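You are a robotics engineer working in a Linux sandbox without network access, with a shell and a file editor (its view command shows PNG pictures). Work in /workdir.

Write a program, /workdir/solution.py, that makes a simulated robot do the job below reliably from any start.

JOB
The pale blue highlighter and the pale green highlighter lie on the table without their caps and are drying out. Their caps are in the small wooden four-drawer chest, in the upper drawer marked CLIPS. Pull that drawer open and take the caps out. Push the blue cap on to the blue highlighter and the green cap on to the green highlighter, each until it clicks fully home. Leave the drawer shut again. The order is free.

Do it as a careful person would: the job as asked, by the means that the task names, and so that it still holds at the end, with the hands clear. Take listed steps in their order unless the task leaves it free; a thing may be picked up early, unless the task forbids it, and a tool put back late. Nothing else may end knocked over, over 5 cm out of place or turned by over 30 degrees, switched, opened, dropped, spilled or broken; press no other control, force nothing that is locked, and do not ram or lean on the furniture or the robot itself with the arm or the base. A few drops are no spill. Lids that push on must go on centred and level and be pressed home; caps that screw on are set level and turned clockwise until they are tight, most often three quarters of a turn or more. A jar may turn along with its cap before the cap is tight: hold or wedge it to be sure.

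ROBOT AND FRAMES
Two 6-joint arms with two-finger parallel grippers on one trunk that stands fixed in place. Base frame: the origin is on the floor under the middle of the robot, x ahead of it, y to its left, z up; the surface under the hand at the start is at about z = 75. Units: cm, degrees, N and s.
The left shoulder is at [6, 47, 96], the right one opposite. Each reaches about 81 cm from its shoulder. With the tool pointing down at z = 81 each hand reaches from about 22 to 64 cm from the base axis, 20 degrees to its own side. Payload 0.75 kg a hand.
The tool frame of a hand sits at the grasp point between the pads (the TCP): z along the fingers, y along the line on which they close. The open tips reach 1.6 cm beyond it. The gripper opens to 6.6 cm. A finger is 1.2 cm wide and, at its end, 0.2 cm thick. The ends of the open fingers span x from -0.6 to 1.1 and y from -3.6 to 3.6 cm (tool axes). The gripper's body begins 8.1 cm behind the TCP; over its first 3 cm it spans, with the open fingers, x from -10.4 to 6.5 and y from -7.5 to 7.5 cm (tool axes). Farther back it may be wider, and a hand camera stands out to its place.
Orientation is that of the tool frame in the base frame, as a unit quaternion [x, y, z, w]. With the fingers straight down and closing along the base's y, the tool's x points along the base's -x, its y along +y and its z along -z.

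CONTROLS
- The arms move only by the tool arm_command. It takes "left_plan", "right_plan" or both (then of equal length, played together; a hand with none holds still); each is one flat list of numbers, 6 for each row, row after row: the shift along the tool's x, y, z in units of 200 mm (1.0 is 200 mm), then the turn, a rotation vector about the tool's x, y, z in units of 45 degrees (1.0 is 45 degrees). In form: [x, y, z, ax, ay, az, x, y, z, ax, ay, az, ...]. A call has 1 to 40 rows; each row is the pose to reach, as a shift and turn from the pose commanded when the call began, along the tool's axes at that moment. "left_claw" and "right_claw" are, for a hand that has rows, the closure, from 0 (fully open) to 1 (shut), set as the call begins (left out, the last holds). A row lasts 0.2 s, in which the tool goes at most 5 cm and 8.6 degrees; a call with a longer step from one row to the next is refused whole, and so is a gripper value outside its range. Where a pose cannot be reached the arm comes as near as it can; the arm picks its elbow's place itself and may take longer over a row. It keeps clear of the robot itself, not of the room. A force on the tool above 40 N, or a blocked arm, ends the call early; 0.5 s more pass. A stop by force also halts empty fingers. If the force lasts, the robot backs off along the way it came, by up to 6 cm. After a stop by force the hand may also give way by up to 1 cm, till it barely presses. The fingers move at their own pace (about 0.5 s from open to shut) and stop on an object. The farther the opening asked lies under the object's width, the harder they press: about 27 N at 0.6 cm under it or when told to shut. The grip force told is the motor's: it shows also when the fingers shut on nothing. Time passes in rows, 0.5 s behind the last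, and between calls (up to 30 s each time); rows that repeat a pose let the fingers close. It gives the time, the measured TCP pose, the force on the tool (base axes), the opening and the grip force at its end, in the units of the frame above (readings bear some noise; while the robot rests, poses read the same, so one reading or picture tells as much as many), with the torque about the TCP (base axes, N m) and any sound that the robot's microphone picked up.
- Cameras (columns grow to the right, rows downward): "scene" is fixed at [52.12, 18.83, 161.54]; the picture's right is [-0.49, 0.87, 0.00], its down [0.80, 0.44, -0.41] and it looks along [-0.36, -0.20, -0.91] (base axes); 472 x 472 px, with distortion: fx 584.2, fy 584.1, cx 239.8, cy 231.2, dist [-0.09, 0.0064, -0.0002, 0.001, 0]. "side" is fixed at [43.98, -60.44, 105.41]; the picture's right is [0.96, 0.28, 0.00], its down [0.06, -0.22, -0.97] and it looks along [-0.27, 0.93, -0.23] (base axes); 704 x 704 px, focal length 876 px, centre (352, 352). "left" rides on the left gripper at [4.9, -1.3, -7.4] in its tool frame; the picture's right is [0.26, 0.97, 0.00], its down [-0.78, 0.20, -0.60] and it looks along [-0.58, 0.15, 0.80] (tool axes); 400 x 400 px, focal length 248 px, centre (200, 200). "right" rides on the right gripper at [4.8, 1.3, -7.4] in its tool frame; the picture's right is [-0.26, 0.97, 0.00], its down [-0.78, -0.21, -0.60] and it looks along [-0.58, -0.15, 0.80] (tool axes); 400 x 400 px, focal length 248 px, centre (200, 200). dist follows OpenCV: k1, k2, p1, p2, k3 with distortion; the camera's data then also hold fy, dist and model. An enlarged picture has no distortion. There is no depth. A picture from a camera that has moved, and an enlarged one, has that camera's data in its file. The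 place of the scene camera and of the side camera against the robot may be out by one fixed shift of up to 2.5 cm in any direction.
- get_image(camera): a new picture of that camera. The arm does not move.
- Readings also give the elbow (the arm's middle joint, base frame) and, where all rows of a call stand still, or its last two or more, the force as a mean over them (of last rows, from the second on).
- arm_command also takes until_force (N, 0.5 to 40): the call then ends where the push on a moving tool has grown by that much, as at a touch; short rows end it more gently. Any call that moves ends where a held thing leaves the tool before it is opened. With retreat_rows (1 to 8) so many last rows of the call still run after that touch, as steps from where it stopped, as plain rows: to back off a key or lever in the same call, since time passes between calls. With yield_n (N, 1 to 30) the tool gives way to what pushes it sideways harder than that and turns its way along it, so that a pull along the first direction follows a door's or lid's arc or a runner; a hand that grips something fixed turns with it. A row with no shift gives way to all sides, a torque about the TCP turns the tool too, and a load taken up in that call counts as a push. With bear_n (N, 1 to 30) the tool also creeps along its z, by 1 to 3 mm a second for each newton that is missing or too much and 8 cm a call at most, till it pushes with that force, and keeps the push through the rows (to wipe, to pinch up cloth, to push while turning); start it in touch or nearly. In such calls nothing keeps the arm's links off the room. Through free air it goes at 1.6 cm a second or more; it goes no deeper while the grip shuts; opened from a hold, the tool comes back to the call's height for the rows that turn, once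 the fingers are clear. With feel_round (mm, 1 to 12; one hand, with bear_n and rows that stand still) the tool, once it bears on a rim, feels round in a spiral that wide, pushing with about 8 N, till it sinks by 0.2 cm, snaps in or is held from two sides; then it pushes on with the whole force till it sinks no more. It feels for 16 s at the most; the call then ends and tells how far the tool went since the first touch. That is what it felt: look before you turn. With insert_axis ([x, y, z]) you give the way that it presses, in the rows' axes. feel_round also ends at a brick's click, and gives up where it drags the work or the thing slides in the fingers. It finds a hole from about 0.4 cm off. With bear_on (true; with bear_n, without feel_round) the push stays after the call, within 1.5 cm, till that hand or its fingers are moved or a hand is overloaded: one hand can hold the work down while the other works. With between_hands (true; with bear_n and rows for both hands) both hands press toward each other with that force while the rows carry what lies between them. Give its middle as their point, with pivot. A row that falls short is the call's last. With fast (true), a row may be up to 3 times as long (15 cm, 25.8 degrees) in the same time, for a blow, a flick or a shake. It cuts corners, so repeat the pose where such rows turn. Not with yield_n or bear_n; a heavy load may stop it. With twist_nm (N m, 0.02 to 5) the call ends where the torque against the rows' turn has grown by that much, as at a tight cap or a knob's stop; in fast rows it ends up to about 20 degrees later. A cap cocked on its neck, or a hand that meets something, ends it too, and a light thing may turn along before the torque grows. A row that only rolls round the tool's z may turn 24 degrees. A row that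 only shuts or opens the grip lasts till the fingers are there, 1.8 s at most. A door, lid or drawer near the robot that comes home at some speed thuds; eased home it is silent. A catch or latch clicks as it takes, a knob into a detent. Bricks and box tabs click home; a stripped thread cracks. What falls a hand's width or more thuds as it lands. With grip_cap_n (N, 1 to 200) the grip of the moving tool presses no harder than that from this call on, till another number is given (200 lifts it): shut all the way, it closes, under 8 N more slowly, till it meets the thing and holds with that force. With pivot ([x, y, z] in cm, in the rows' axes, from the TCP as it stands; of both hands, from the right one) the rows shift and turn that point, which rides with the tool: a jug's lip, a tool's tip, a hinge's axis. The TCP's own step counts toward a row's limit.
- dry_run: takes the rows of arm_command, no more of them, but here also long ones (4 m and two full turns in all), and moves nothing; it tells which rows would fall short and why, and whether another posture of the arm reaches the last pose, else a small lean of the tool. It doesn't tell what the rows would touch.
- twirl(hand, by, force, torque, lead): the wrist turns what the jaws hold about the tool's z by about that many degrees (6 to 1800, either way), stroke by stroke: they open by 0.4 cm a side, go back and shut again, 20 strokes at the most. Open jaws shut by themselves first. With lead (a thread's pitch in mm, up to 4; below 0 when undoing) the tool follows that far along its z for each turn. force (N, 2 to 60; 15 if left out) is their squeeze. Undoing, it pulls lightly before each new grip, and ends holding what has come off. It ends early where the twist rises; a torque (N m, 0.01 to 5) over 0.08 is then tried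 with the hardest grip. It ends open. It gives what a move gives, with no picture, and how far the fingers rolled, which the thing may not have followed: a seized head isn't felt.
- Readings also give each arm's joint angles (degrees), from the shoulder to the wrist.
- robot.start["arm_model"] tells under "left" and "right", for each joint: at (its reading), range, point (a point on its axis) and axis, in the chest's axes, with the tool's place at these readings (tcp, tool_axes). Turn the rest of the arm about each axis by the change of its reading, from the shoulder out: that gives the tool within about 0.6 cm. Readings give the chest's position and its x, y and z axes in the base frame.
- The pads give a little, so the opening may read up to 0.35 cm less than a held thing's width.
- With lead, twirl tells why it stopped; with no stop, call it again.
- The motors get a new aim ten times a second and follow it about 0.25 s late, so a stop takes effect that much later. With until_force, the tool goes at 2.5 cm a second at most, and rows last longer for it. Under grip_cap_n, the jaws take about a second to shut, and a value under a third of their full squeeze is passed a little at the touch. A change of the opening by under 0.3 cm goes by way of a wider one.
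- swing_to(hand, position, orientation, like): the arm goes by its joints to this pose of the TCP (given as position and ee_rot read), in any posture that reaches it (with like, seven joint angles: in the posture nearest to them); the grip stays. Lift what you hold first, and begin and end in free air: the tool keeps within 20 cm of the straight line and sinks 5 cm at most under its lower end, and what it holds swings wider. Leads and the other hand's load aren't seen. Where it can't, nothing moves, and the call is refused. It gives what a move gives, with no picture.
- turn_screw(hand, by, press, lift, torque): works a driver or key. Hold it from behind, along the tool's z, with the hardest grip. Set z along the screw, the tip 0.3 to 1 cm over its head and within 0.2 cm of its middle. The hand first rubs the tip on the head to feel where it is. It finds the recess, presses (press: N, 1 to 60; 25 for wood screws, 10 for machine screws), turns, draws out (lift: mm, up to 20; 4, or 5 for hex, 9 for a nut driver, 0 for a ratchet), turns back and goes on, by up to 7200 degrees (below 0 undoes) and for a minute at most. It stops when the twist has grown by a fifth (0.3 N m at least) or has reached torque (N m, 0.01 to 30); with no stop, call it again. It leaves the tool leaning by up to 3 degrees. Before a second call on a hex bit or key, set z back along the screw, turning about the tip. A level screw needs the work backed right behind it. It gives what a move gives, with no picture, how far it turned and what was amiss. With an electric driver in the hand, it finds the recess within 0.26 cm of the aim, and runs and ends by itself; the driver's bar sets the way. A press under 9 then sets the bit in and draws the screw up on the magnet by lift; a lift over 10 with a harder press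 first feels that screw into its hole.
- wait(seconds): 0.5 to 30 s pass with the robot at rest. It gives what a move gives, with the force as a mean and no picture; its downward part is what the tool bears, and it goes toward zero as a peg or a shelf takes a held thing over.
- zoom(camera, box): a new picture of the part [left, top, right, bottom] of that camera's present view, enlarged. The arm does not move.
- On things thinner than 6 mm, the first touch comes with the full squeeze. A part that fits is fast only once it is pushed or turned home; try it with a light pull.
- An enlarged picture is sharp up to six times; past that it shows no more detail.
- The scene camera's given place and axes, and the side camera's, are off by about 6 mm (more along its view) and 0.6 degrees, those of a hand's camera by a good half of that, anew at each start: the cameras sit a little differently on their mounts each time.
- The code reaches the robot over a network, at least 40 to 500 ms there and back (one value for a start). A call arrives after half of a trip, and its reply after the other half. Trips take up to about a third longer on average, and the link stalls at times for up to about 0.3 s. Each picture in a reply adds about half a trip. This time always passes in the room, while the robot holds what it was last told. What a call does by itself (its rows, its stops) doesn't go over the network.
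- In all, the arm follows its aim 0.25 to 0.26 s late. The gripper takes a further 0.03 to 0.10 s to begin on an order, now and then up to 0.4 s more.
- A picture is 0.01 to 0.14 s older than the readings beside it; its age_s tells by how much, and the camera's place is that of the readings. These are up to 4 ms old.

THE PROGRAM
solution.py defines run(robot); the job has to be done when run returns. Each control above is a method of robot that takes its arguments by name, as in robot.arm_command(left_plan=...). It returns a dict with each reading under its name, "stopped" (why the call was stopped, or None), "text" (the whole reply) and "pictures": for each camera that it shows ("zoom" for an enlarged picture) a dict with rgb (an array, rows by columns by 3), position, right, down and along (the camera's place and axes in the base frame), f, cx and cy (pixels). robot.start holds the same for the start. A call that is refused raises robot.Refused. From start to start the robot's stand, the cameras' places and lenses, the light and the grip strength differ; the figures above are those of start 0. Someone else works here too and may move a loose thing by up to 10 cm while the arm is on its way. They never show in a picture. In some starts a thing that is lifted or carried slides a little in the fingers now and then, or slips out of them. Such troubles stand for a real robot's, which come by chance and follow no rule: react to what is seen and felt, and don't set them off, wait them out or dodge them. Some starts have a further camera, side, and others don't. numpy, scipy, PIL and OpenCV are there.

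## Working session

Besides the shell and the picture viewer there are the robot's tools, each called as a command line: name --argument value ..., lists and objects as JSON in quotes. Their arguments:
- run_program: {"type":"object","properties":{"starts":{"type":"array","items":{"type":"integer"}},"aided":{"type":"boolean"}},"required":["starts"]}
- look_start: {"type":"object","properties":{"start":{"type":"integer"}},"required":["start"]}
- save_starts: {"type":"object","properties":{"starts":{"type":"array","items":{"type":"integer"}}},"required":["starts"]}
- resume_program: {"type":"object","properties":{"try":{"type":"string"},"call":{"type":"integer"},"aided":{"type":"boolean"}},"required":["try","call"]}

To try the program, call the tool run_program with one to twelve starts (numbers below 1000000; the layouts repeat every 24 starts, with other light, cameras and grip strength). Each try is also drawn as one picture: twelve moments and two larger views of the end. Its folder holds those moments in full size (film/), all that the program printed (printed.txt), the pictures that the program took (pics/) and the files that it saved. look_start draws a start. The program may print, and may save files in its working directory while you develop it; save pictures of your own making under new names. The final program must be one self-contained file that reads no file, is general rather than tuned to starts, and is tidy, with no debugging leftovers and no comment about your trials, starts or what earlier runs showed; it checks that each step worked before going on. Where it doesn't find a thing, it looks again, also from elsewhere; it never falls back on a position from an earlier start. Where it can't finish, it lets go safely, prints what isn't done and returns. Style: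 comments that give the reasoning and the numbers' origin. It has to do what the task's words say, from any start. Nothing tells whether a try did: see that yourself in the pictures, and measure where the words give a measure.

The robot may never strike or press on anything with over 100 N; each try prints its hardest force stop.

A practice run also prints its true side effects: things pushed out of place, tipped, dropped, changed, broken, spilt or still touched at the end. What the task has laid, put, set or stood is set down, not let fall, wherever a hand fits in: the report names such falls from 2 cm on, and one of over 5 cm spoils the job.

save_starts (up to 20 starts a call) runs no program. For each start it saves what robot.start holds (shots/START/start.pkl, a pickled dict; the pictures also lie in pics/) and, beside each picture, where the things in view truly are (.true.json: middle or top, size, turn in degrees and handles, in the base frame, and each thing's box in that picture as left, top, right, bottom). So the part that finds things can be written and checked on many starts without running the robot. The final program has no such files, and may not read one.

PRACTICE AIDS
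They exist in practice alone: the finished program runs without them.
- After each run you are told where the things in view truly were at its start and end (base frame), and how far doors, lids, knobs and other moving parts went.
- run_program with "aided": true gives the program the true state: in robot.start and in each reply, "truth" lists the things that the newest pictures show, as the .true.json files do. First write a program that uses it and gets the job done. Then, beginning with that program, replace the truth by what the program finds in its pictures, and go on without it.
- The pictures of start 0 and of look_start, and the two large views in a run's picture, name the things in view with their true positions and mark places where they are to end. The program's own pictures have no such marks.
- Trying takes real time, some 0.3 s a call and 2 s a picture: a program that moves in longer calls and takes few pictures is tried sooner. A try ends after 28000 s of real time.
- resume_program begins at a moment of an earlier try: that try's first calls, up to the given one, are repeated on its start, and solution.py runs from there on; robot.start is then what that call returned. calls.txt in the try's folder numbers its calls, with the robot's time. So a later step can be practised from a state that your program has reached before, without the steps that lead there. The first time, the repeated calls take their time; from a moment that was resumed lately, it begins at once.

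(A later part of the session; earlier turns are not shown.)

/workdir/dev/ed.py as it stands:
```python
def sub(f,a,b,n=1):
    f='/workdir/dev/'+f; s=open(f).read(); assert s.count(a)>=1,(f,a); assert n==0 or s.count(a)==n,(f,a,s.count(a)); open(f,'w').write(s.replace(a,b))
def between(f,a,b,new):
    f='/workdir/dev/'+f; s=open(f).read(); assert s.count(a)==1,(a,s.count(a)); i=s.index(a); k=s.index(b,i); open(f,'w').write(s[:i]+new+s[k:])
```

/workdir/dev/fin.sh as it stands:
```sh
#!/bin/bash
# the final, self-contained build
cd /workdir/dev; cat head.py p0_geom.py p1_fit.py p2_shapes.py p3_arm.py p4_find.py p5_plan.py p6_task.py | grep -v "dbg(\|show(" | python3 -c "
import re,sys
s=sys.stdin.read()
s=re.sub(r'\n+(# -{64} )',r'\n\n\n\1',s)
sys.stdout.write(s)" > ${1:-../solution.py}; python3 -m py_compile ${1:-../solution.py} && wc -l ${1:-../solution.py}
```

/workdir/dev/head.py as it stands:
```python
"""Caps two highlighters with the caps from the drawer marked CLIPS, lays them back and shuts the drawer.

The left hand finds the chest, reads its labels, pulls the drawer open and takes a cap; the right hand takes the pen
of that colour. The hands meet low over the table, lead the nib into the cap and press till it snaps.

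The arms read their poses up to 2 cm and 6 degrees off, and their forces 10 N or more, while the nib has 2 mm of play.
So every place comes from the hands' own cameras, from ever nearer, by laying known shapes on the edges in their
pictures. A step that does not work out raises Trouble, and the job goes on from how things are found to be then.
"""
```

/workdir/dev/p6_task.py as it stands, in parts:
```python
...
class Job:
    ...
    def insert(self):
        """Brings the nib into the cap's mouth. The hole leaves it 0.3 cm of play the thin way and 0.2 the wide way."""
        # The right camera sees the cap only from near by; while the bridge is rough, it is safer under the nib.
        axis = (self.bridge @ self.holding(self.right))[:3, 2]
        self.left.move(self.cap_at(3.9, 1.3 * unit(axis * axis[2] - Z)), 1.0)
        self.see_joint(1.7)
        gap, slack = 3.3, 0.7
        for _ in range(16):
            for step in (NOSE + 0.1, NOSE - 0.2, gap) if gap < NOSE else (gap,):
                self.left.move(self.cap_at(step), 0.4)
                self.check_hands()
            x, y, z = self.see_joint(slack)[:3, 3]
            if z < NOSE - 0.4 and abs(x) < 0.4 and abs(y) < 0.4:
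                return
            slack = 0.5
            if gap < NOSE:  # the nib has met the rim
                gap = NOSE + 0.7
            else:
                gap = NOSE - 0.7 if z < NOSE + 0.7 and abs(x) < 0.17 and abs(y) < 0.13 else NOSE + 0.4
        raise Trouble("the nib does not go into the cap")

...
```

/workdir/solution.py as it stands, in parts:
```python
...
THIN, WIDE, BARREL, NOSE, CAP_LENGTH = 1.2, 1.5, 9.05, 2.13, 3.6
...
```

```bash
cd /workdir && cat dev/p3_arm.py
```

```text
# ---------------------------------------------------------------- the arms

class Trouble(Exception):
    """A step did not work out."""


class Arm:
    """One arm with its hand and camera. Its poses are as its own motors read them, which is up to 2 cm and 6 degrees
    from the truth; so whatever it must meet exactly is found with its own camera from close by."""

    JOINTS = [0, 1, 3, 4, 5, 6]  # the readings' third entry is no joint
    # Degrees by which each joint's aim must lead before it turns down or up. Friction and weight set them, so they
    # change with the posture and are learnt anew from every move; these are their means over the table.
    LEADS = np.array([[-0.17, -1.5, -0.35, -0.1, -0.45, -0.25], [0.13, 0.6, 0.48, 0.3, -0.1, 0.1]])
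    # N m for each degree that a joint's aim leads by more: the slope of the motor's torque over that lead.
    STIFFNESS = np.array([3.0, 3.7, 6.0, 1.0, 2.1, 1.0])
    # Degrees that each joint may need for a correction of 5 cm and 10 degrees.
    SPARE = np.array([15, 15, 33, 15, 15, 22])
    FULL = 6.6  # the widest opening

    def __init__(self, robot, side, team):
        self.robot, self.side, self.team = robot, side, team
        self.model = {key: np.array(value) for key, value in robot.start["arm_model"][side].items()}
        self.trunk = np.array(robot.start["chest position"], float)
        # The robot stops 5 degrees short of a joint's end and keeps the elbow bent by 15; the aim leads by 2 more.
        self.limits = self.model["range"][self.JOINTS].T + np.array([[7, 7, 19, 7, 7, 7], [-7] * 6])
        self.note(robot.start)
        self.aim, self.leads, self.first_joints = self.tool, self.LEADS.copy(), self.joints
        self.lens = Picture(robot.start["pictures"][side])
        self.mount = inverse(self.tool) @ self.lens.frame  # the camera's frame in the tool's
        self.still, self.heard, self.relaxed = True, "", None

    def call(self, control, **arguments):
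        """Calls a control of the robot, and lets both arms take note of the reply."""
        try:
            reply = getattr(self.robot, control)(**arguments)
        except self.robot.Refused as refusal:
            raise Trouble(f"the robot refused a call ({refusal})") from refusal
        for arm in self.team:
            arm.heard += str(reply.get("heard", ""))
            if "left_position" in reply:
                arm.note(reply)
                arm.still = control == "wait"
        return reply

    def note(self, reply):
        self.tool = pose(reply[self.side + "_position"], Rotation.from_quat(reply[self.side + "_ee_rot"]).as_matrix())
        self.joints = np.array(reply[self.side + "_joint angles"], float)[self.JOINTS]
        self.opening = reply[self.side + "_opening"]

    def kinematics(self, joints):
        """The tool's pose at these joint angles, and how it shifts and turns with each."""
        frame, lines = pose(self.trunk), []
        for value, k in zip(joints, self.JOINTS):
            axis, point = unit(self.model["axis"][k]), self.model["point"][k]
            lines.append((frame[:3, :3] @ axis, carry(frame, point)))
            rotation = turn(axis * (value - self.model["at"][k]))
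            frame = frame @ pose(point - rotation @ point, rotation)
        tool = frame @ pose(self.model["tcp"], self.model["tool_axes"].T)
        axes, points = np.array(lines).transpose(1, 0, 2)
        return tool, np.vstack([np.radians(np.cross(axes, tool[:3, 3] - points)).T, axes.T])

    def follow(self, path, joints):
        """The joint angles, and their effects on the tool, along a path of poses that begins at these angles."""
        states = []
        for goal in path:
            for _ in range(3):
                tool, effect = self.kinematics(joints)
                joints = joints + np.clip(joint_turns(effect, difference(goal, tool)), -10, 10)
            states.append((joints, effect))
        return states

    def state(self):
        return self.follow([self.tool], self.joints)[0]

    def spare(self, joints):
        """How far the joints are from their limits, as a share of what a large correction may need."""
        return np.min(np.array([joints - self.limits[0], self.limits[1] - joints]) / self.SPARE)

    def unwinding(self, joints, goal, pace):
        """Poses on which all joints turn evenly to the goal, ending in the posture in which the arm would get there
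        from its first one if it rolled the hand beforehand."""
        tool, effect = self.kinematics(self.first_joints)
        roll = heading(goal[:3, 0] @ tool[:3, :3]) * (effect[3:, 5] @ tool[:3, 2])
        end = self.first_joints + np.r_[np.zeros(5), roll]
        end = (self.follow(line(self.kinematics(end)[0], goal, 8, 12), end)[-1][0] + 180) % 360 - 180
        count = int(np.abs((end - joints) * (2.5 / pace, 2.5 / pace, 2.5 / pace, 1, 1, 1)).sum() / 7) + 2
        return [self.kinematics(between)[0] for between in np.linspace(joints, end, count)]

    def route(self, goal, pace, roundabout=False, start=None):
        """Poses on the way to the goal and the joints' states there; or None. The way is straight, unless a joint's
        stop bars that and a roundabout way is allowed. It begins where the arm is, or at start: (pose, joints)."""
        tool, joints = start or (self.tool, self.joints)
        for straight in (True, False)[:1 + roundabout]:
            path = line(tool, goal, pace, 6) if straight else self.unwinding(joints, goal, pace)
            states = self.follow(path, joints)
            spares = np.array([self.spare(state[0]) for state in states])
            miss = difference(goal, self.kinematics(states[-1][0])[0])
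            if (spares > min(spares[0] - 0.02, 0)).all() and np.abs(miss).max() < 0.5:
                return path, states
        return None

    def reaches(self, goal, spare=0.0):
        """Whether the arm gets there with that much to spare; and with the wrist bent, or it would move coarsely."""
        route = self.route(goal, 5.0, True)
        return route is not None and min(self.spare(route[1][-1][0]), abs(route[1][-1][0][4]) / 30) > spare

    def legs(self, stops):
        """The poses on the ways from stop to stop; or None."""
        start, paths = (self.tool, self.joints), []
        for stop in stops:
            route = self.route(stop, 2.5, True, start)
            if route is None:
                return None
            start = stop, route[1][-1][0]
            paths.append(route[0])
        return paths

    def rows(self, aims):
        """The poses as the robot wants them: from the present aim, in units of 20 cm and 45 degrees."""
        steps = [inverse(self.aim) @ aim for aim in aims]
        return [float(value) for step in steps for value in np.r_[step[:3, 3] / 20, turn_vector(step[:3, :3]) / 45]]

    def play(self, aims, opening=None, partner_aims=None, **options):
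        """Sends poses as rows; and as many for the other arm, if they are given."""
        plans = [(self, aims)] + [(arm, partner_aims) for arm in self.team if partner_aims and arm is not self]
        for first in range(0, len(aims), 40):
            order = {arm.side + "_plan": arm.rows(plan[first:first + 40]) for arm, plan in plans}
            if opening is not None:
                order[self.side + "_claw"] = float(np.clip(1 - opening / self.FULL, 0, 1))
            reply = self.call("arm_command", **order, **options)
            if "out of reach" in reply["text"]:  # to keep clear of itself, the robot has left the other rows out
                reply["stopped"] = "out of reach"
            for arm, plan in plans:
                arm.aim = plan[:first + 40][-1]
                if reply["stopped"] or np.linalg.norm(arm.aim[:3, 3] - arm.tool[:3, 3]) > 7:
                    arm.aim = arm.tool  # after a stop the robot aims where the arm has got to
            if self.aim is self.tool:
                break
        return reply

    def rest(self):
        """Lets the arms come to a stand and reads them again: they creep by a millimetre after a move."""
        if not self.still:
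            self.call("wait", seconds=0.5)

    def strain(self, force, point):
        """The shift and turn of the aim at which the resting arm would bear on the point with that force."""
        effect = self.state()[1]
        load = np.r_[np.degrees(force), np.cross(point - self.tool[:3, 3], force)] / 100
        return effect @ (effect.T @ load / self.STIFFNESS)

    def move(self, goal, pace=2.0, opening=None, roundabout=False):
        """Goes to the goal at so many cm a row. Each joint's aim leads by what the joint needs to move."""
        route = self.route(goal, pace, roundabout)
        if route is None:  # the robot would silently aim at the nearest pose instead, and all later rows would be off
            raise Trouble(f"a pose is out of the {self.side} arm's reach")
        path, states = route
        first, effect = states[0]
        lead, anchor, way, aims = np.clip(self.lag(effect), *self.leads), first, np.zeros(6), []
        for place, (joints, effect) in zip(path[1:], states[1:]):
            going = np.abs(joints - anchor) > 0.04
            way, anchor = np.where(going, np.sign(joints - anchor), way), np.where(going, joints, anchor)
            lead = np.select([way < 0, way > 0], self.leads, lead)
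            aims.append(moved(place, *np.split(effect @ lead, 2)))
        # A row may go 5 cm and 8.6 degrees at most.
        rows = [row for a, b in zip([self.aim] + aims, aims + aims[-1:]) for row in line(a, b, 4.5, 8)[1:]]
        reply = self.play(rows, opening)
        if not reply["stopped"]:
            joints, effect = self.state()
            lag = self.lag(effect)
            # A joint that went shows its lead; one that stayed shows only that its lead is greater.
            shown = (np.abs(joints - first) > 0.1) & going | (way * (lag - lead) > 0)
            self.leads += 0.7 * (lag - self.leads) * (shown & np.array([way < 0, way > 0]))
            self.leads = np.sort(np.clip(self.leads, self.LEADS - 1.5, self.LEADS + 1.5), axis=0)
        return reply

    def lag(self, effect):
        return joint_turns(effect, difference(self.aim, self.tool))

    def push(self, shift, pace=0.5):
        """Shifts the aim itself, so that a force that the hand already exerts is kept."""
        count = int(np.ceil(max(np.linalg.norm(shift) / pace, 1)))
        return self.play([moved(self.aim, np.multiply(shift, k / count)) for k in range(1, count + 1)])

    def grip(self, opening):
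        """Sets the fingers and waits for them: they need up to 0.5 s to begin and 0.5 s to go."""
        if self.play([self.aim] * 5, opening)["stopped"]:  # a stop halts them, and friction alone can set one off
            self.play([self.aim] * 5, opening)

    def relax(self):
        """Sets an aim that moves no joint. Rows count from the aim, so this clears any error in our record of it."""
        if self.aim is self.relaxed:  # each time the arm may sink a little
            return
        self.leads = self.LEADS.copy()
        aim = moved(self.tool, *np.split(self.state()[1] @ self.leads.mean(0), 2))
        with suppress(Trouble):  # close to the other hand this is refused, and the aim stays as it is
            self.call("swing_to", hand=self.side, position=aim[:3, 3].tolist(),
                      orientation=Rotation.from_matrix(aim[:3, :3]).as_quat().tolist(),
                      like=np.insert(self.joints, 2, 0).tolist())
            self.aim = self.relaxed = aim

    def look(self, at=None):
        """A picture from the hand, enlarged round the given points if there are any."""
        self.rest()
        if at is None:
            data = self.call("get_image", camera=self.side)["pictures"][self.side]
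        else:
            self.lens.frame = self.tool @ self.mount
            data = self.call("zoom", camera=self.side, box=window(self.lens, at))["pictures"]["zoom"]
        picture = Picture(data)
        picture.frame = self.tool @ self.mount
        picture.hidden = [carry(self.tool, solid) for part in fingers(self.opening) for solid in part]
        return picture

    def learn_mount(self, views):
        """Finds where the camera really sits from where the fingers show in views, given as (picture, opening)."""
        camera = self.mount[:3, 3]

        def fingers_frame(x):
            return pose(camera + x[:3], turn(x[3:])) @ pose(-camera)

        def sights(x, margin):
            result = []
            for picture, opening in views:
                ends, roots = fingers(opening)
                own = copy.copy(picture)
                own.frame, own.hidden = self.mount, [carry(fingers_frame(x), root) for root in roots]
                result.append(Sight(own, ends, darkness, 0.08, margin))
            return result

        x = np.zeros(6)
        for margin, reaches in ((14, (28, 20, 14, 10)), (6, (10, 6, 4, 3))):  # it is some 0.35 cm and degrees off
            fit = Fit(sights(x, margin), lambda v: [fingers_frame(v)] * len(views), [0.35] * 6, reaches, x)
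            x = fit.x
        if fit.share.mean() < 0.4:
            return False
        self.mount = inverse(fit.frames[0]) @ self.mount
        return True


def joint_turns(effect, motion):
    return np.linalg.solve(effect.T @ effect + 1e-4 * np.eye(6), effect.T @ motion)


def window(picture, points):
    """The square part of a picture that holds the points, enlarging six times at most."""
    pixels = np.clip(picture.project(np.reshape(points, (-1, 3))), 0, picture.size)
    low, high = pixels.min(0), pixels.max(0)
    size = int(np.clip((high - low).max(), picture.size / 6 + 1, picture.size - 1))
    left, top = np.clip((low + high - size) / 2, 0, picture.size - size).astype(int).tolist()
    return [left, top, left + size, top + size]
```

```bash
cd /workdir && sed -n 270,680p dev/p6_task.py
```

```text
        load = [carry(self.holding(arm), solid) for solid in self.held[arm][0]] if arm in self.held else []
        self.others = on_table(arm.look().without(load))
        for pen in self.others: show(pen.fit, "pen"); dbg("table", arm.side, len(pen.shape), pen.shape is CAP, pen.middle, pen.frame[:3, 2], round(pen.share, 2), pen.seen, round(pen.tint, 2))
        pens = [thing for thing in self.others if thing.shape is not CAP and thing.share > 0.9]
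        self.pens.update(self.sort(arm, pens))

    def look_at_table(self, place):
        arm = self.looker(place)
        self.put_back(arm)
        if arm is self.left and self.out > 1:
            self.slide_drawer(0)  # it hides that part of the table
        self.survey(arm, place)
        return arm, self.others

    def examine(self, arm, cap):
        """The cap turned as an enlarged picture shows it, or None. Only its facets tell how it is turned and which
        end is which; its place is better known from what it rests on."""
        sight = CloseSight(arm.look(cap.middle + cube(2.3)), CAP)
        if upright(cap.frame):
            flips, spins, yaws = (0,), range(0, 180, 20), (-7, 0, 7)
        else:
            flips, spins, yaws = (0, 180), FACETS, range(-40, 41, 5)
        view, tried = toward(sight.picture, cap.middle), []
        for flip, spin in product(flips, spins):
            axes = cap.frame[:3, :3] @ turn(X * flip) @ turn(Z * spin)
            guesses = [pose(cap.middle, turn(Z * yaw) @ axes) @ pose(-middle_of(CAP)) for yaw in yaws]
            guess = sight.sweep(guesses, view, (0.35, 0.35, 1.5), (0.07, 0.07, 0.75))[0]
            tried.append(Seen(sight, guess, [1, 1, 1, 1.5, 1.5, 5], 0.15))
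        # A fit that has moved far has taken a shadow for part of the cap. In doubt, it lies as is easiest to take.
        best = max(tried, key=lambda found: (found.share - 0.03 * np.linalg.norm(found.middle - cap.middle)
                                             + 0.02 * found.frame[1, 2]))
        show(best.fit, "examine"); dbg("examine", best.middle - cap.middle, best.frame[:3, 2], round(heading((inverse(self.chest) @ best.frame)[:3, 0])), np.array([thing.share for thing in tried]))
        if best.share > (0.55 if cap.high else 0.7):  # the drawer's shade takes some edges away
            return Thing(CAP, moved(best.frame, cap.middle - best.middle), cap.tint)
        return None

    def find(self, shape):
        """The thing of that shape in the present colour, and what else lies near it."""
        places = [self.on_table(x, y) for x, y in self.VIEWS]
        last = self.strays.get(self.colour) if shape is CAP else None
        if shape is CAPPED:
            last = carry(self.homes[self.colour], Z * -3)
        if last is not None:  # the left hand has the poorer view, and must shut the drawer first
            places.sort(key=lambda place: np.linalg.norm(place - last) + 8 * (self.looker(place) is self.left))
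        looks = [partial(self.look_at_table, place) for place in places]
        if shape is CAP:
            for lean in (24, 10):
                looks.insert(0 if last is None else 4, partial(self.look_in_drawer, lean))
        for look in looks:
            arm, things = look()
            # Many a small patch on the table nearly fits a cap, so a poor fit counts only where one is expected.
            fitting = [thing for thing in things if thing.shape is shape
                       and (thing.high or thing.share > (0.85 if shape is CAP else 0.8)
                            or shape is CAP and last is not None and np.linalg.norm(thing.middle - last) < 5)]
            found = self.sort(arm, fitting).get(self.colour)
            others, self.others = ([thing for thing in group if thing is not found] for group in (things, self.others))
            if found and shape is CAP:
                if not found.high:
                    self.strays[self.colour] = found.middle
                found = self.examine(arm, found)
            if found:
                return found, others
        raise Trouble(f"the {self.colour} {'cap' if shape is CAP else 'highlighter'} was not found")

    # ------------------------------------------------------------ taking up and setting down

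    def good_grips(self, arm, thing, others, for_joining):
        """The grips that leave room on the way down, best first: each the hand's pose in the thing's frame, and the
        opening."""
        obstacles = self.obstacles() + [other.bounds for other in others]
        obstacles.append(table(thing.corners[:, 2].min() - 0.65))  # the soft arm may brush what the thing rests on
        chest, options = furniture(self.chest, self.column, self.out), []
        least = 0.05 if upright(thing.frame) or self.setbacks > 1 else 0.25  # what lies can be drawn to a better place
        for tool, width, worth in grips(thing, for_joining):
            worth -= 0.15 * sum(np.abs(difference(tool, old) / (1, 1, 1, 3, 3, 3)).max() < 1.5 for old in self.failed)
            for opening in width + np.array([1.9, 1.4, 0.9]):
                points = hand_points(opening)
                free = room([moved(tool, way_up(tool) * up) for up in (0, 1.5, 3, 6)], points, obstacles)
                if free > least:
                    aloof = min(room([tool], points, [STAND]), 1.5)  # seen from afar, the thing may be misread by that
                    score = worth + min(free, 0.5) + 0.5 * aloof + 0.12 * (opening - width)
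                    options.append((score, tool, width, opening))
                if not -0.5 < free < 0.5:  # enough; or more lacks than the narrowest opening would gain
                    break
        for _, tool, width, opening in sorted(options, key=lambda option: -option[0]):
            closing = np.vstack([hand_points(gap) for gap in np.arange(width, opening, 0.4)])  # no wall may be caught
            # The chest's place comes from the left arm, and the two arms' readings differ by up to 3 cm.
            clear = arm is self.left or room([tool], spread_over([BODY]), chest) > 3
            if (clear and room([tool], closing, obstacles) > 0 and arm.reaches(tool, 0.2)
                    and arm.reaches(moved(tool, way_up(tool) * 9))):
                yield inverse(thing.frame) @ tool, opening

    def taking(self, thing, others):
        """The hand and the grip with which the thing can be taken for the joining; or None. The left hand needs a
        cap by its closed end, so one that lies is taken by the right hand and passed over."""
        arm = self.left if upright(thing.frame) else self.right
        return next(((arm, grip) for grip in self.good_grips(arm, thing, others, True)), None)

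    def fetch(self, shape):
        """Takes up a pen or a cap in the grip that the joining needs."""
        for _ in range(6):
            thing, others = self.find(shape)
            taking = self.taking(thing, others)
            if taking:
                break
            self.rearrange(thing, others)
        else:
            raise Trouble("it cannot be taken in the right grip")
        arm, grip = taking
        self.pick(arm, thing, others, *grip)
        if shape is PEN:
            self.homes.setdefault(self.colour, self.origins[arm] @ pose(Z * (NOSE - CAP_LENGTH)))
        self.see_held(arm, not upright(thing.frame))
        if (self.held[arm][1][0, 2] > 0) != (arm is self.right):
            raise Trouble("it was taken up the wrong way round")
        self.ready.add(arm)

    def apart(self, pens, thing):
        """Of entries for the pens by colour, those that are not for the thing itself."""
        return [entry for colour, entry in pens.items() if colour != self.colour or thing.shape is CAP]

    def neighbours(self, thing):
        """What lies on the table besides that thing: what the last look showed, and pens that it may have missed."""
        return self.others + self.apart(self.pens, thing)

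    def is_free(self, place):
        """Whether a thing put there is clear of the others, which were seen from afar and may be misread by 3 cm."""
        return room([place.frame], spread_over(place.shape), [other.bounds for other in self.neighbours(place)]) > 3

    def free_places(self, thing, near):
        """Free places on the table for the thing, which is turned about the vertical only; first those near a point."""
        obstacles = self.obstacles() + [Thing(CAPPED, home).bounds for home in self.apart(self.homes, thing)]
        height = thing.middle[2] - thing.corners[:, 2].min()
        # The table is bare to the right of the chest and before it, where its edge is 16 cm away.
        spots = box((-11, -8.5, -5, -2.5, 0, 3, 6, 9), range(-42, 22, 3), range(0, 360, 30))
        spots = spots[(spots[:, 0] < -6) | (spots[:, 1] < -14)]
        turned = [0 if upright(thing.frame) else angle(turn(Z * yaw) @ thing.frame[:3, 2], Y) for yaw in spots[:, 2]]
        far = np.linalg.norm(spots[:, :2] - carry(inverse(self.chest), near)[:2], axis=1)
        for x, y, yaw in spots[np.argsort(0.3 * far + 0.03 * np.array(turned) + 0.2 * np.abs(spots[:, 0]))]:
            frame = pose(self.on_table(x, y, height), turn(Z * yaw)) @ pose(-thing.middle) @ thing.frame
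            place = Thing(thing.shape, frame)
            if self.is_free(place) and room([frame], spread_over(thing.shape), obstacles) > 2.5:
                yield place

    def gets_to(self, arm, tool):
        """Whether the hand can set something down at that pose. The stand's box has a margin of its own."""
        points, chest = hand_points(4), furniture(self.chest, self.column, self.out)
        return room([tool], points, chest) > 1 and room([tool], points, [STAND]) > 0.3 and arm.reaches(tool, 0.2)

    def rearrange(self, thing, others):
        """Moves a thing that has come to lie awkwardly to where it can be taken for the joining, with whichever hand
        can do so. If there is no such place within reach, it goes to any other, which may allow a better grip."""
        holds = [(arm, grip) for arm in ((self.left, self.right) if thing.high else (self.right, self.left))
                 for grip in islice(self.good_grips(arm, thing, others, False), 20)]
        places = list(self.free_places(thing, SHARED if thing.shape is CAP else thing.middle))

        def first_move(places):
            return next(((arm, grip, place) for place in places for arm, grip in holds
                         if self.gets_to(arm, place.frame @ grip[0])), None)

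        good = (place for place in places[:300] if self.taking(place, self.neighbours(thing)))
        move = holds and first_move(islice(good, 30))
        dbg("rearrange", len(holds), bool(move))
        if not move and self.out > 1 and not thing.high:
            self.slide_drawer(0)  # it may be the drawer that is in the way
            return
        move = move or first_move(self.chance.permutation(places)[:200])
        if move:
            arm, grip, place = move
            dbg("station", arm.side, carry(inverse(self.chest), place.middle), place.frame[:3, 2])
            self.pick(arm, thing, others, *grip)
            self.put_down(arm, place.frame @ grip[0] @ self.held[arm][1])
        else:
            self.draw_out(thing, others)

    def track(self, arm, thing, slack, hidden):
        """The thing found anew within slack of where it was."""
        picture = arm.look(thing.corners[:, None] + cube(slack + 0.5)).without(hidden)
        sight = CloseSight(picture, CAP) if thing.shape is CAP else Sight(picture, thing.shape, brightness, 0.02)
        guess = sight.sweep(swung(thing, (-4, 0, 4)), toward(picture, thing.middle), [slack] * 3, (0.08, 0.08, 0.3))[0]
        thing = Seen(sight, guess, [1, 1, 1, 2, 2, 4] if thing.shape is CAP else [1, 1, 1, 3, 3, 0.1], 0.3)
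        show(thing.fit, "track"); dbg("track", thing.middle, round(thing.share, 2), thing.seen, round(thing.tint, 2))
        if thing.share < (0.55 if thing.shape is CAP else 0.8):
            raise Trouble("it is no longer where it was seen")
        return thing

    def misreading(self, arm, thing):
        """How far a thing on the table lies from where the arm read it from farther off (6 degrees make 4 cm there),
        and how it is rolled."""
        sight = Sight(arm.look(), thing.shape, brightness, 0.02)
        shifts, axes = grid((6, 6, 0), (0.25, 0.25, 1)), toward(sight.picture, thing.middle)
        shifts = list(rivals(shifts, sight.scores(thing.frame, shifts @ axes.T, 0.5), 8))
        for roll in pose(), pose(axes=turn(Z * 90)):
            tried = []
            for shift in shifts:
                near = Thing(thing.shape, moved(thing.frame, axes @ shift) @ roll)
                view = toward(sight.picture, near.middle)
                guess = sight.sweep(swung(near, range(-9, 10, 3)), view, (1.2, 1.2, 2), (0.12, 0.12, 0.5))[0]
                found = Seen(sight, guess, [1, 1, 1, 5, 3, 3], 0.4)
                if found.share > 0.75 and abs(found.tint - thing.tint) < 0.15:  # the two colours' tints are 0.25 apart
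                    shift = found.middle - thing.middle
                    tried.append((found.seen * (found.share - 0.6) - abs(shift[2]), shift))
            dbg("realign", [(round(score, 1), shift, round(heading(roll[:3, 0]))) for score, shift in sorted(tried, key=lambda entry: -entry[0])[:1]], len(tried))
            if not tried:
                raise Trouble("it no longer lies as it was seen")
            shift = max(tried, key=lambda entry: entry[0])[1]
            # A pen that has fallen on its narrow side looks a fifth narrower, and so over 2 cm lower than the table.
            if thing.shape is CAP or shift[2] > -1.5:
                break
        return shift, roll

    def home_in(self, arm, thing, hidden, grip, opening, way, slack):
        """Brings the hand from that way to its grip on the thing, and returns the thing as last seen. Only its place
        follows what is seen: turned, it would lose the room that was planned for it; the pads square the thing."""
        first, point, axes = thing, carry(grip, TIP), (thing.frame @ grip)[:3, :3]

        def look(thing, slack):
            thing = self.track(arm, thing, slack, [solid + thing.middle - first.middle for solid in hidden])
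            # On a slanting facet a pen looks lower than it is; on this short way the arm errs by 0.6 cm at most.
            sunk = 0 if thing.shape is CAP else max(first.middle[2] - 0.6 - thing.middle[2], 0)
            return Thing(thing.shape, moved(thing.frame, Z * sunk))

        try:
            before = thing = look(thing, slack)
            # With its axes 6 degrees off, the hand strays by 1 mm for each cm. A share of what it strayed on one stage
            # is allowed for on the next. It lines up at 2.5 cm, where the tips are about to pass a standing cap's top.
            for distance, tries, share in ((5, 1, 0), (2.5, 3, 0.5), (0, 3, 0.8)):
                stray, before = share * (thing.middle - before.middle), thing
                for _ in range(tries):
                    tips = carry(thing.frame, point) + way * distance + stray
                    stopped = arm.move(tips_at(tips, axes), 1.0, opening)["stopped"]
                    self.check_hands()
                    if stopped or (carry(arm.tool, TIP) - tips) @ way > 0.8:
                        raise Trouble("something is in the fingers' way")
                    thing, stray = look(thing, 1.2 if distance > 3 else 0.6), 0
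                    miss = carry(thing.frame, point) - carry(arm.tool, TIP)
                    dbg("   miss", miss, distance, miss + way * distance)
                    if np.linalg.norm(np.cross(miss, way) if distance else miss) < 0.22:
                        break
        except Trouble:
            arm.move(moved(arm.tool, way * 8))
            raise
        return thing

    def take_hold(self, arm, thing, opening, way):
        arm.grip(0)
        dbg("shut", arm.opening)
        if not 0.9 < arm.opening < (WIDE if opening < CAP_LENGTH else CAP_LENGTH) + 0.02:
            arm.grip(opening)
            arm.move(moved(arm.tool, way * 8))
            raise Trouble("the fingers missed it")
        self.held[arm] = thing.shape, squared(inverse(arm.tool) @ thing.frame)

    def come_down(self, arm, thing, others, grip, opening):
        """Brings the empty hand to its grip on a thing that lies or stands, and returns the thing as last seen."""
        self.put_back(arm)
        self.ready.discard(arm)
        self.failed.append(thing.frame @ grip)  # till it has worked
        if not thing.high or arm is self.right:
            self.park(self.other(arm), thing.frame @ grip)
        way = way_up(thing.frame @ grip)
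        dbg("grip", arm.side, (thing.frame @ grip)[:3, 0], (thing.frame @ grip)[:3, 2], opening)
        self.travel(arm, moved(thing.frame @ grip, way * 9), max(opening, 4.5))
        if not thing.high:
            shift, roll = self.misreading(arm, thing)
            thing, grip = Thing(thing.shape, moved(thing.frame, shift) @ roll), inverse(roll) @ grip
            others = [Thing(other.shape, moved(other.frame, shift)) for other in others]
        hidden = [carry(other.frame, other.shape[0]) for other in others]
        return self.home_in(arm, thing, hidden, grip, opening, way, 2 if thing.high else 1.2)

    def pick(self, arm, thing, others, grip, opening):
        way = way_up(thing.frame @ grip)
        self.take_hold(arm, self.come_down(arm, thing, others, grip, opening), opening, way)
        self.origins[arm], self.failed = self.holding(arm), []
        if thing.shape is not CAP:
            self.pens.pop(self.colour, None)
        arm.move(moved(arm.tool, way * 7 if thing.high else Z * 3), 1.0)
        self.check_hands()

    def draw_out(self, thing, others):
        """Draws a thing out of a corner under the tips of the shut fingers, which need no room beside it."""
        arm, obstacles = self.looker(thing.middle), self.obstacles() + [other.bounds for other in others]
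        shift = max((turn(Z * yaw) @ X * far for yaw, far in product(range(0, 360, 15), (1.5, 3))),
                    key=lambda shift: room([pose(thing.middle + Z * 4)], [shift], obstacles) + 0.1 * self.whim())
        axis = thing.frame[:3, 2] * (1, 1, 0)
        along = axis * (axis @ unit(shift))
        top = thing.middle + Z * (CAP_LENGTH if upright(thing.frame) else THIN) / 2
        options = []
        # Lengthwise it slides, and is taken by the nearer end; crosswise it rolls on ahead, so the tips start behind.
        for (tool, _, worth), behind in product(grips(thing, False), (0, 0.25, 0.5)):
            tool = tips_at(top + along - behind * (unit(shift) - along), tool[:3, :3])
            free = room([tool, moved(tool, shift), moved(tool, way_up(tool) * 3)], hand_points(0), obstacles)
            if free > 0:
                options.append((min(free, 0.4) + 0.2 * worth + 0.4 * behind, tool))
        for _, tool in sorted(options, key=lambda option: -option[0]):
            way = way_up(tool)
            if arm.reaches(tool, 0.2) and arm.reaches(moved(tool, way * 11)):
                dbg("draw", shift, carry(tool, TIP) - top, tool[:3, 2], tool[:3, 0])
                above = moved(tool, way * 2.5)  # lower down, the shut fingers hide the thing
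                self.come_down(arm, thing, others, inverse(thing.frame) @ above, 0)
                arm.move(moved(arm.tool, -way * 2.5), 0.5)
                arm.play([arm.aim] * 5 + line(arm.aim, moved(arm.aim, shift), 0.2, 1), bear_n=2)
                dbg("drawn", carry(arm.tool, TIP) - top)
                arm.push(way * 6)
                arm.relax()
                return
        raise Trouble("there is no room for the fingers")

    def put_down(self, arm, place):
        """Lowers what the hand holds at the place, given as the thing's own frame, till it rests, and lets go."""
        self.park(self.other(arm), self.bringing(arm, place))
        self.travel(arm, moved(self.bringing(arm, place), Z * 3.5))
        self.see_held(arm)
        arm.move(moved(self.bringing(arm, place), Z * 2), 0.8)
        top = arm.tool[2, 3]
        for depth in np.arange(0.6, 5, 0.6):  # the arm gives 1 cm to 5 N, so the touch shows as a lag, and is light
            before = arm.tool[2, 3]
            arm.push(-Z * 0.6, 0.3)
            self.check_hands()
            if depth > 1.5 and top - arm.tool[2, 3] < depth - 0.5 and before - arm.tool[2, 3] < 0.35:
                break
        dbg("put", depth, difference(self.holding(arm), place))
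        arm.push(Z * 0.5)
        shape, _ = self.held.pop(arm)
        if shape is CAP:
            self.strays[self.colour] = place[:3, 3]
        else:
            self.pens[self.colour] = Thing(shape, place)
        arm.grip(arm.opening + 1.5)
        arm.move(moved(arm.tool, Z * 9))

    def put_back(self, arm):
        """Frees the hand: a pen goes where it lay, unless a cap has fallen there; a cap goes to a free place."""
        if arm in self.held:
            shape, frame = self.held[arm]
            place = Thing(shape, self.origins[arm])
            if shape is PEN and self.colour in self.strays:
                self.survey(arm, place.middle - Y * 12)  # so that the place shows beyond the nib
            if shape is CAP or not self.is_free(place):
                places = self.free_places(place, place.middle)
                place = next((free for free in places if self.gets_to(arm, self.bringing(arm, free.frame))), place)
            self.put_down(arm, place.frame)

    def see_held(self, arm, fresh=False):
        """Finds how the thing sits in the fingers now, and tells by how many degrees it has pivoted between them."""
        shape, frame = self.held[arm]
        picture = arm.look(carry(self.holding(arm), box((-2, 2), (-1.5, 1.5), (-4, CAP_LENGTH + 1))))
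        self.check_hands()
        sight, starts = CloseSight(picture, shape), [frame]
        if fresh:  # on which facet it lay, and which end of a cap is which, show better from here than from afar
            starts += [squared(frame @ pose(axes=turn(Z * roll))) for roll in (45, 90, 135)]
            starts += [start @ end_for_end(CAP) for start in starts if shape is CAP]
        guesses = [(0, frame, self.holding(arm))]  # each with how much better than the first it must fit
        for start in starts:
            pivoted = [arm.tool @ pose(TIP, turn(Y * pitch)) @ pose(-TIP) @ start for pitch in range(-42, 43, 3)]
            guess = sight.sweep(pivoted, arm.tool[:3, :3], (1.3, 0.08, 1.3), (0.08, 0.08, 0.08))[0]
            guesses.append((0.03 if start is frame else 0.06, start, guess))
        fits = [(doubt, start, fit_near(sight, guess, [0.3, 0.1, 0.3, 2, 5, 2])) for doubt, start, guess in guesses]
        _, start, fit = max(fits, key=lambda entry: entry[2].overall - entry[0])
        show(fit, "held"); dbg("held", arm.side, difference(inverse(arm.tool) @ fit.frames[0], frame), np.array([entry[2].overall for entry in fits]), fit.seen)
        if fit.overall > 0.6:
            self.held[arm] = shape, inverse(arm.tool) @ fit.frames[0]
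            self.origins[arm] = self.origins[arm] @ inverse(frame) @ start
        return angle(self.held[arm][1][:3, 2], frame[:3, 2])

    # ------------------------------------------------------------ bringing the hands together

    def plan_meeting(self, cap):
        """The frame for what the right hand holds, and the turn about it of a cap that sits so in the left hand.

        Both cameras are to look down on the joint, so that it shows lit and against the bare table; and it is to be
        as low, and as far from the table's edge, as room and reach allow.
        """
        pen = self.held[self.right][1]
        obstacles, points = self.obstacles() + [table(TABLE)], hand_points(WIDE)
        spins = [180 - heading(carry(inverse(frame), arm.mount[:3, 3] * (1, 0, 1)))
                 for arm, frame in ((self.right, pen), (self.left, cap))]
        half_turns = round((spins[1] - spins[0]) / 180)  # the cap fits both ways round
        spin, twist = (sum(spins) - 180 * half_turns) / 2, turn(Z * 180 * half_turns)
        options = []
        for x, y, height in product((-1, -4, -7, -10), (-22, -25, -28, -31), (11, 13, 15, 17, 20, 23)):
            place = self.on_table(x, y, height)
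            for yaw, rise in product((-20, -10, 0, 10), (5, 15, 25, 35)):
                frame = pose(place, turn(Z * (90 + yaw)) @ turn(Y * (90 - rise)) @ turn(Z * spin))
                tools = [frame @ inverse(pen)] + [frame @ pose(Z * gap, twist) @ inverse(cap) for gap in (2, 6)]
                views = [place - carry(tool, arm.mount[:3, 3]) for arm, tool in zip((self.right, self.left), tools)]
                behind = [place + view * height / max(-view[2], 1) for view in views]
                apart = min(4, room([pose()], behind, [other.bounds for other in self.others]))
                cost = height - apart + 0.6 * abs(x + 2) + 0.05 * (abs(yaw) + abs(rise - 20)) + 2 * self.whim()
                options.append((cost, frame, tools))
        for _, frame, (right, near, far) in sorted(options, key=lambda option: option[0]):
            if (room([right, near, far], points, obstacles) > 2.5 and room([near, far], points, hand_boxes(right)) > 0
                    and self.right.reaches(right, 0.5) and self.left.reaches(near, 1) and self.left.reaches(far, 0.5)):
                dbg("meet", carry(inverse(self.chest), frame[:3, 3]), frame[:3, 2])
                return frame, twist
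        self.ready.clear()  # so that all is taken anew
        raise Trouble("the hands cannot be brought together")

    def meet(self):
        """Brings the left hand to 7 cm before what the right hand holds: with its cap, or open to take one."""
        left, right = self.team
        for _ in range(3):  # what slides on the way spoils the plan
            cap, opening = (self.held[left][1], None) if left in self.held else (inverse(END_GRIP), END_OPENING)
            frame, self.twist = self.plan_meeting(cap)
            if room([left.tool], hand_points(left.opening), hand_boxes(self.bringing(right, frame))) < 3:
                self.park(left)
            self.travel(right, self.bringing(right, frame))
            self.travel(left, moved(self.holding(right) @ pose(Z * 7, self.twist), Z * 4) @ inverse(cap), opening)
            if max(self.see_held(arm) for arm in self.team if arm in self.held) < 6:
                break
        self.greet()
```

```bash
cd /workdir/dev && python3 - <<'EOF'
from ed import *
sub("p6_task.py", """        for _ in range(16):
            for step in (NOSE + 0.1""", """        for _ in range(16):
            leads = self.left.leads.copy()
            for step in (NOSE + 0.1""")
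sub("p6_task.py", """            if gap < NOSE:  # the nib has met the rim
                gap = NOSE + 0.7
""", """            if gap < NOSE:  # the nib has met the rim; the lag that this caused is no friction to be learnt
                gap, self.left.leads = NOSE + 0.7, leads
""")
EOF
mkdir -p bak11 && cp head.py p[0-6]_*.py bak11/ && ./fin.sh && python3 lint.py ../solution.py; cd .. && awk 'length>120' solution.py | wc -l; grep -n "dbg\|show(\|truth\|true_" solution.py; diff <(cat dev/final_036.py) solution.py | grep -c '^[<>]'
```

```text
1991 ../solution.py
UNDEFINED  y
UNDEFINED  z
UNDEFINED  side
UNDEFINED  yaw
unused def run
unused local put_back frame
unused global run
0
449:    from the truth; so whatever it must meet exactly is found with its own camera from close by."""
1734:                # Each arm's readings may be turned by 6 degrees from the truth.
215
```

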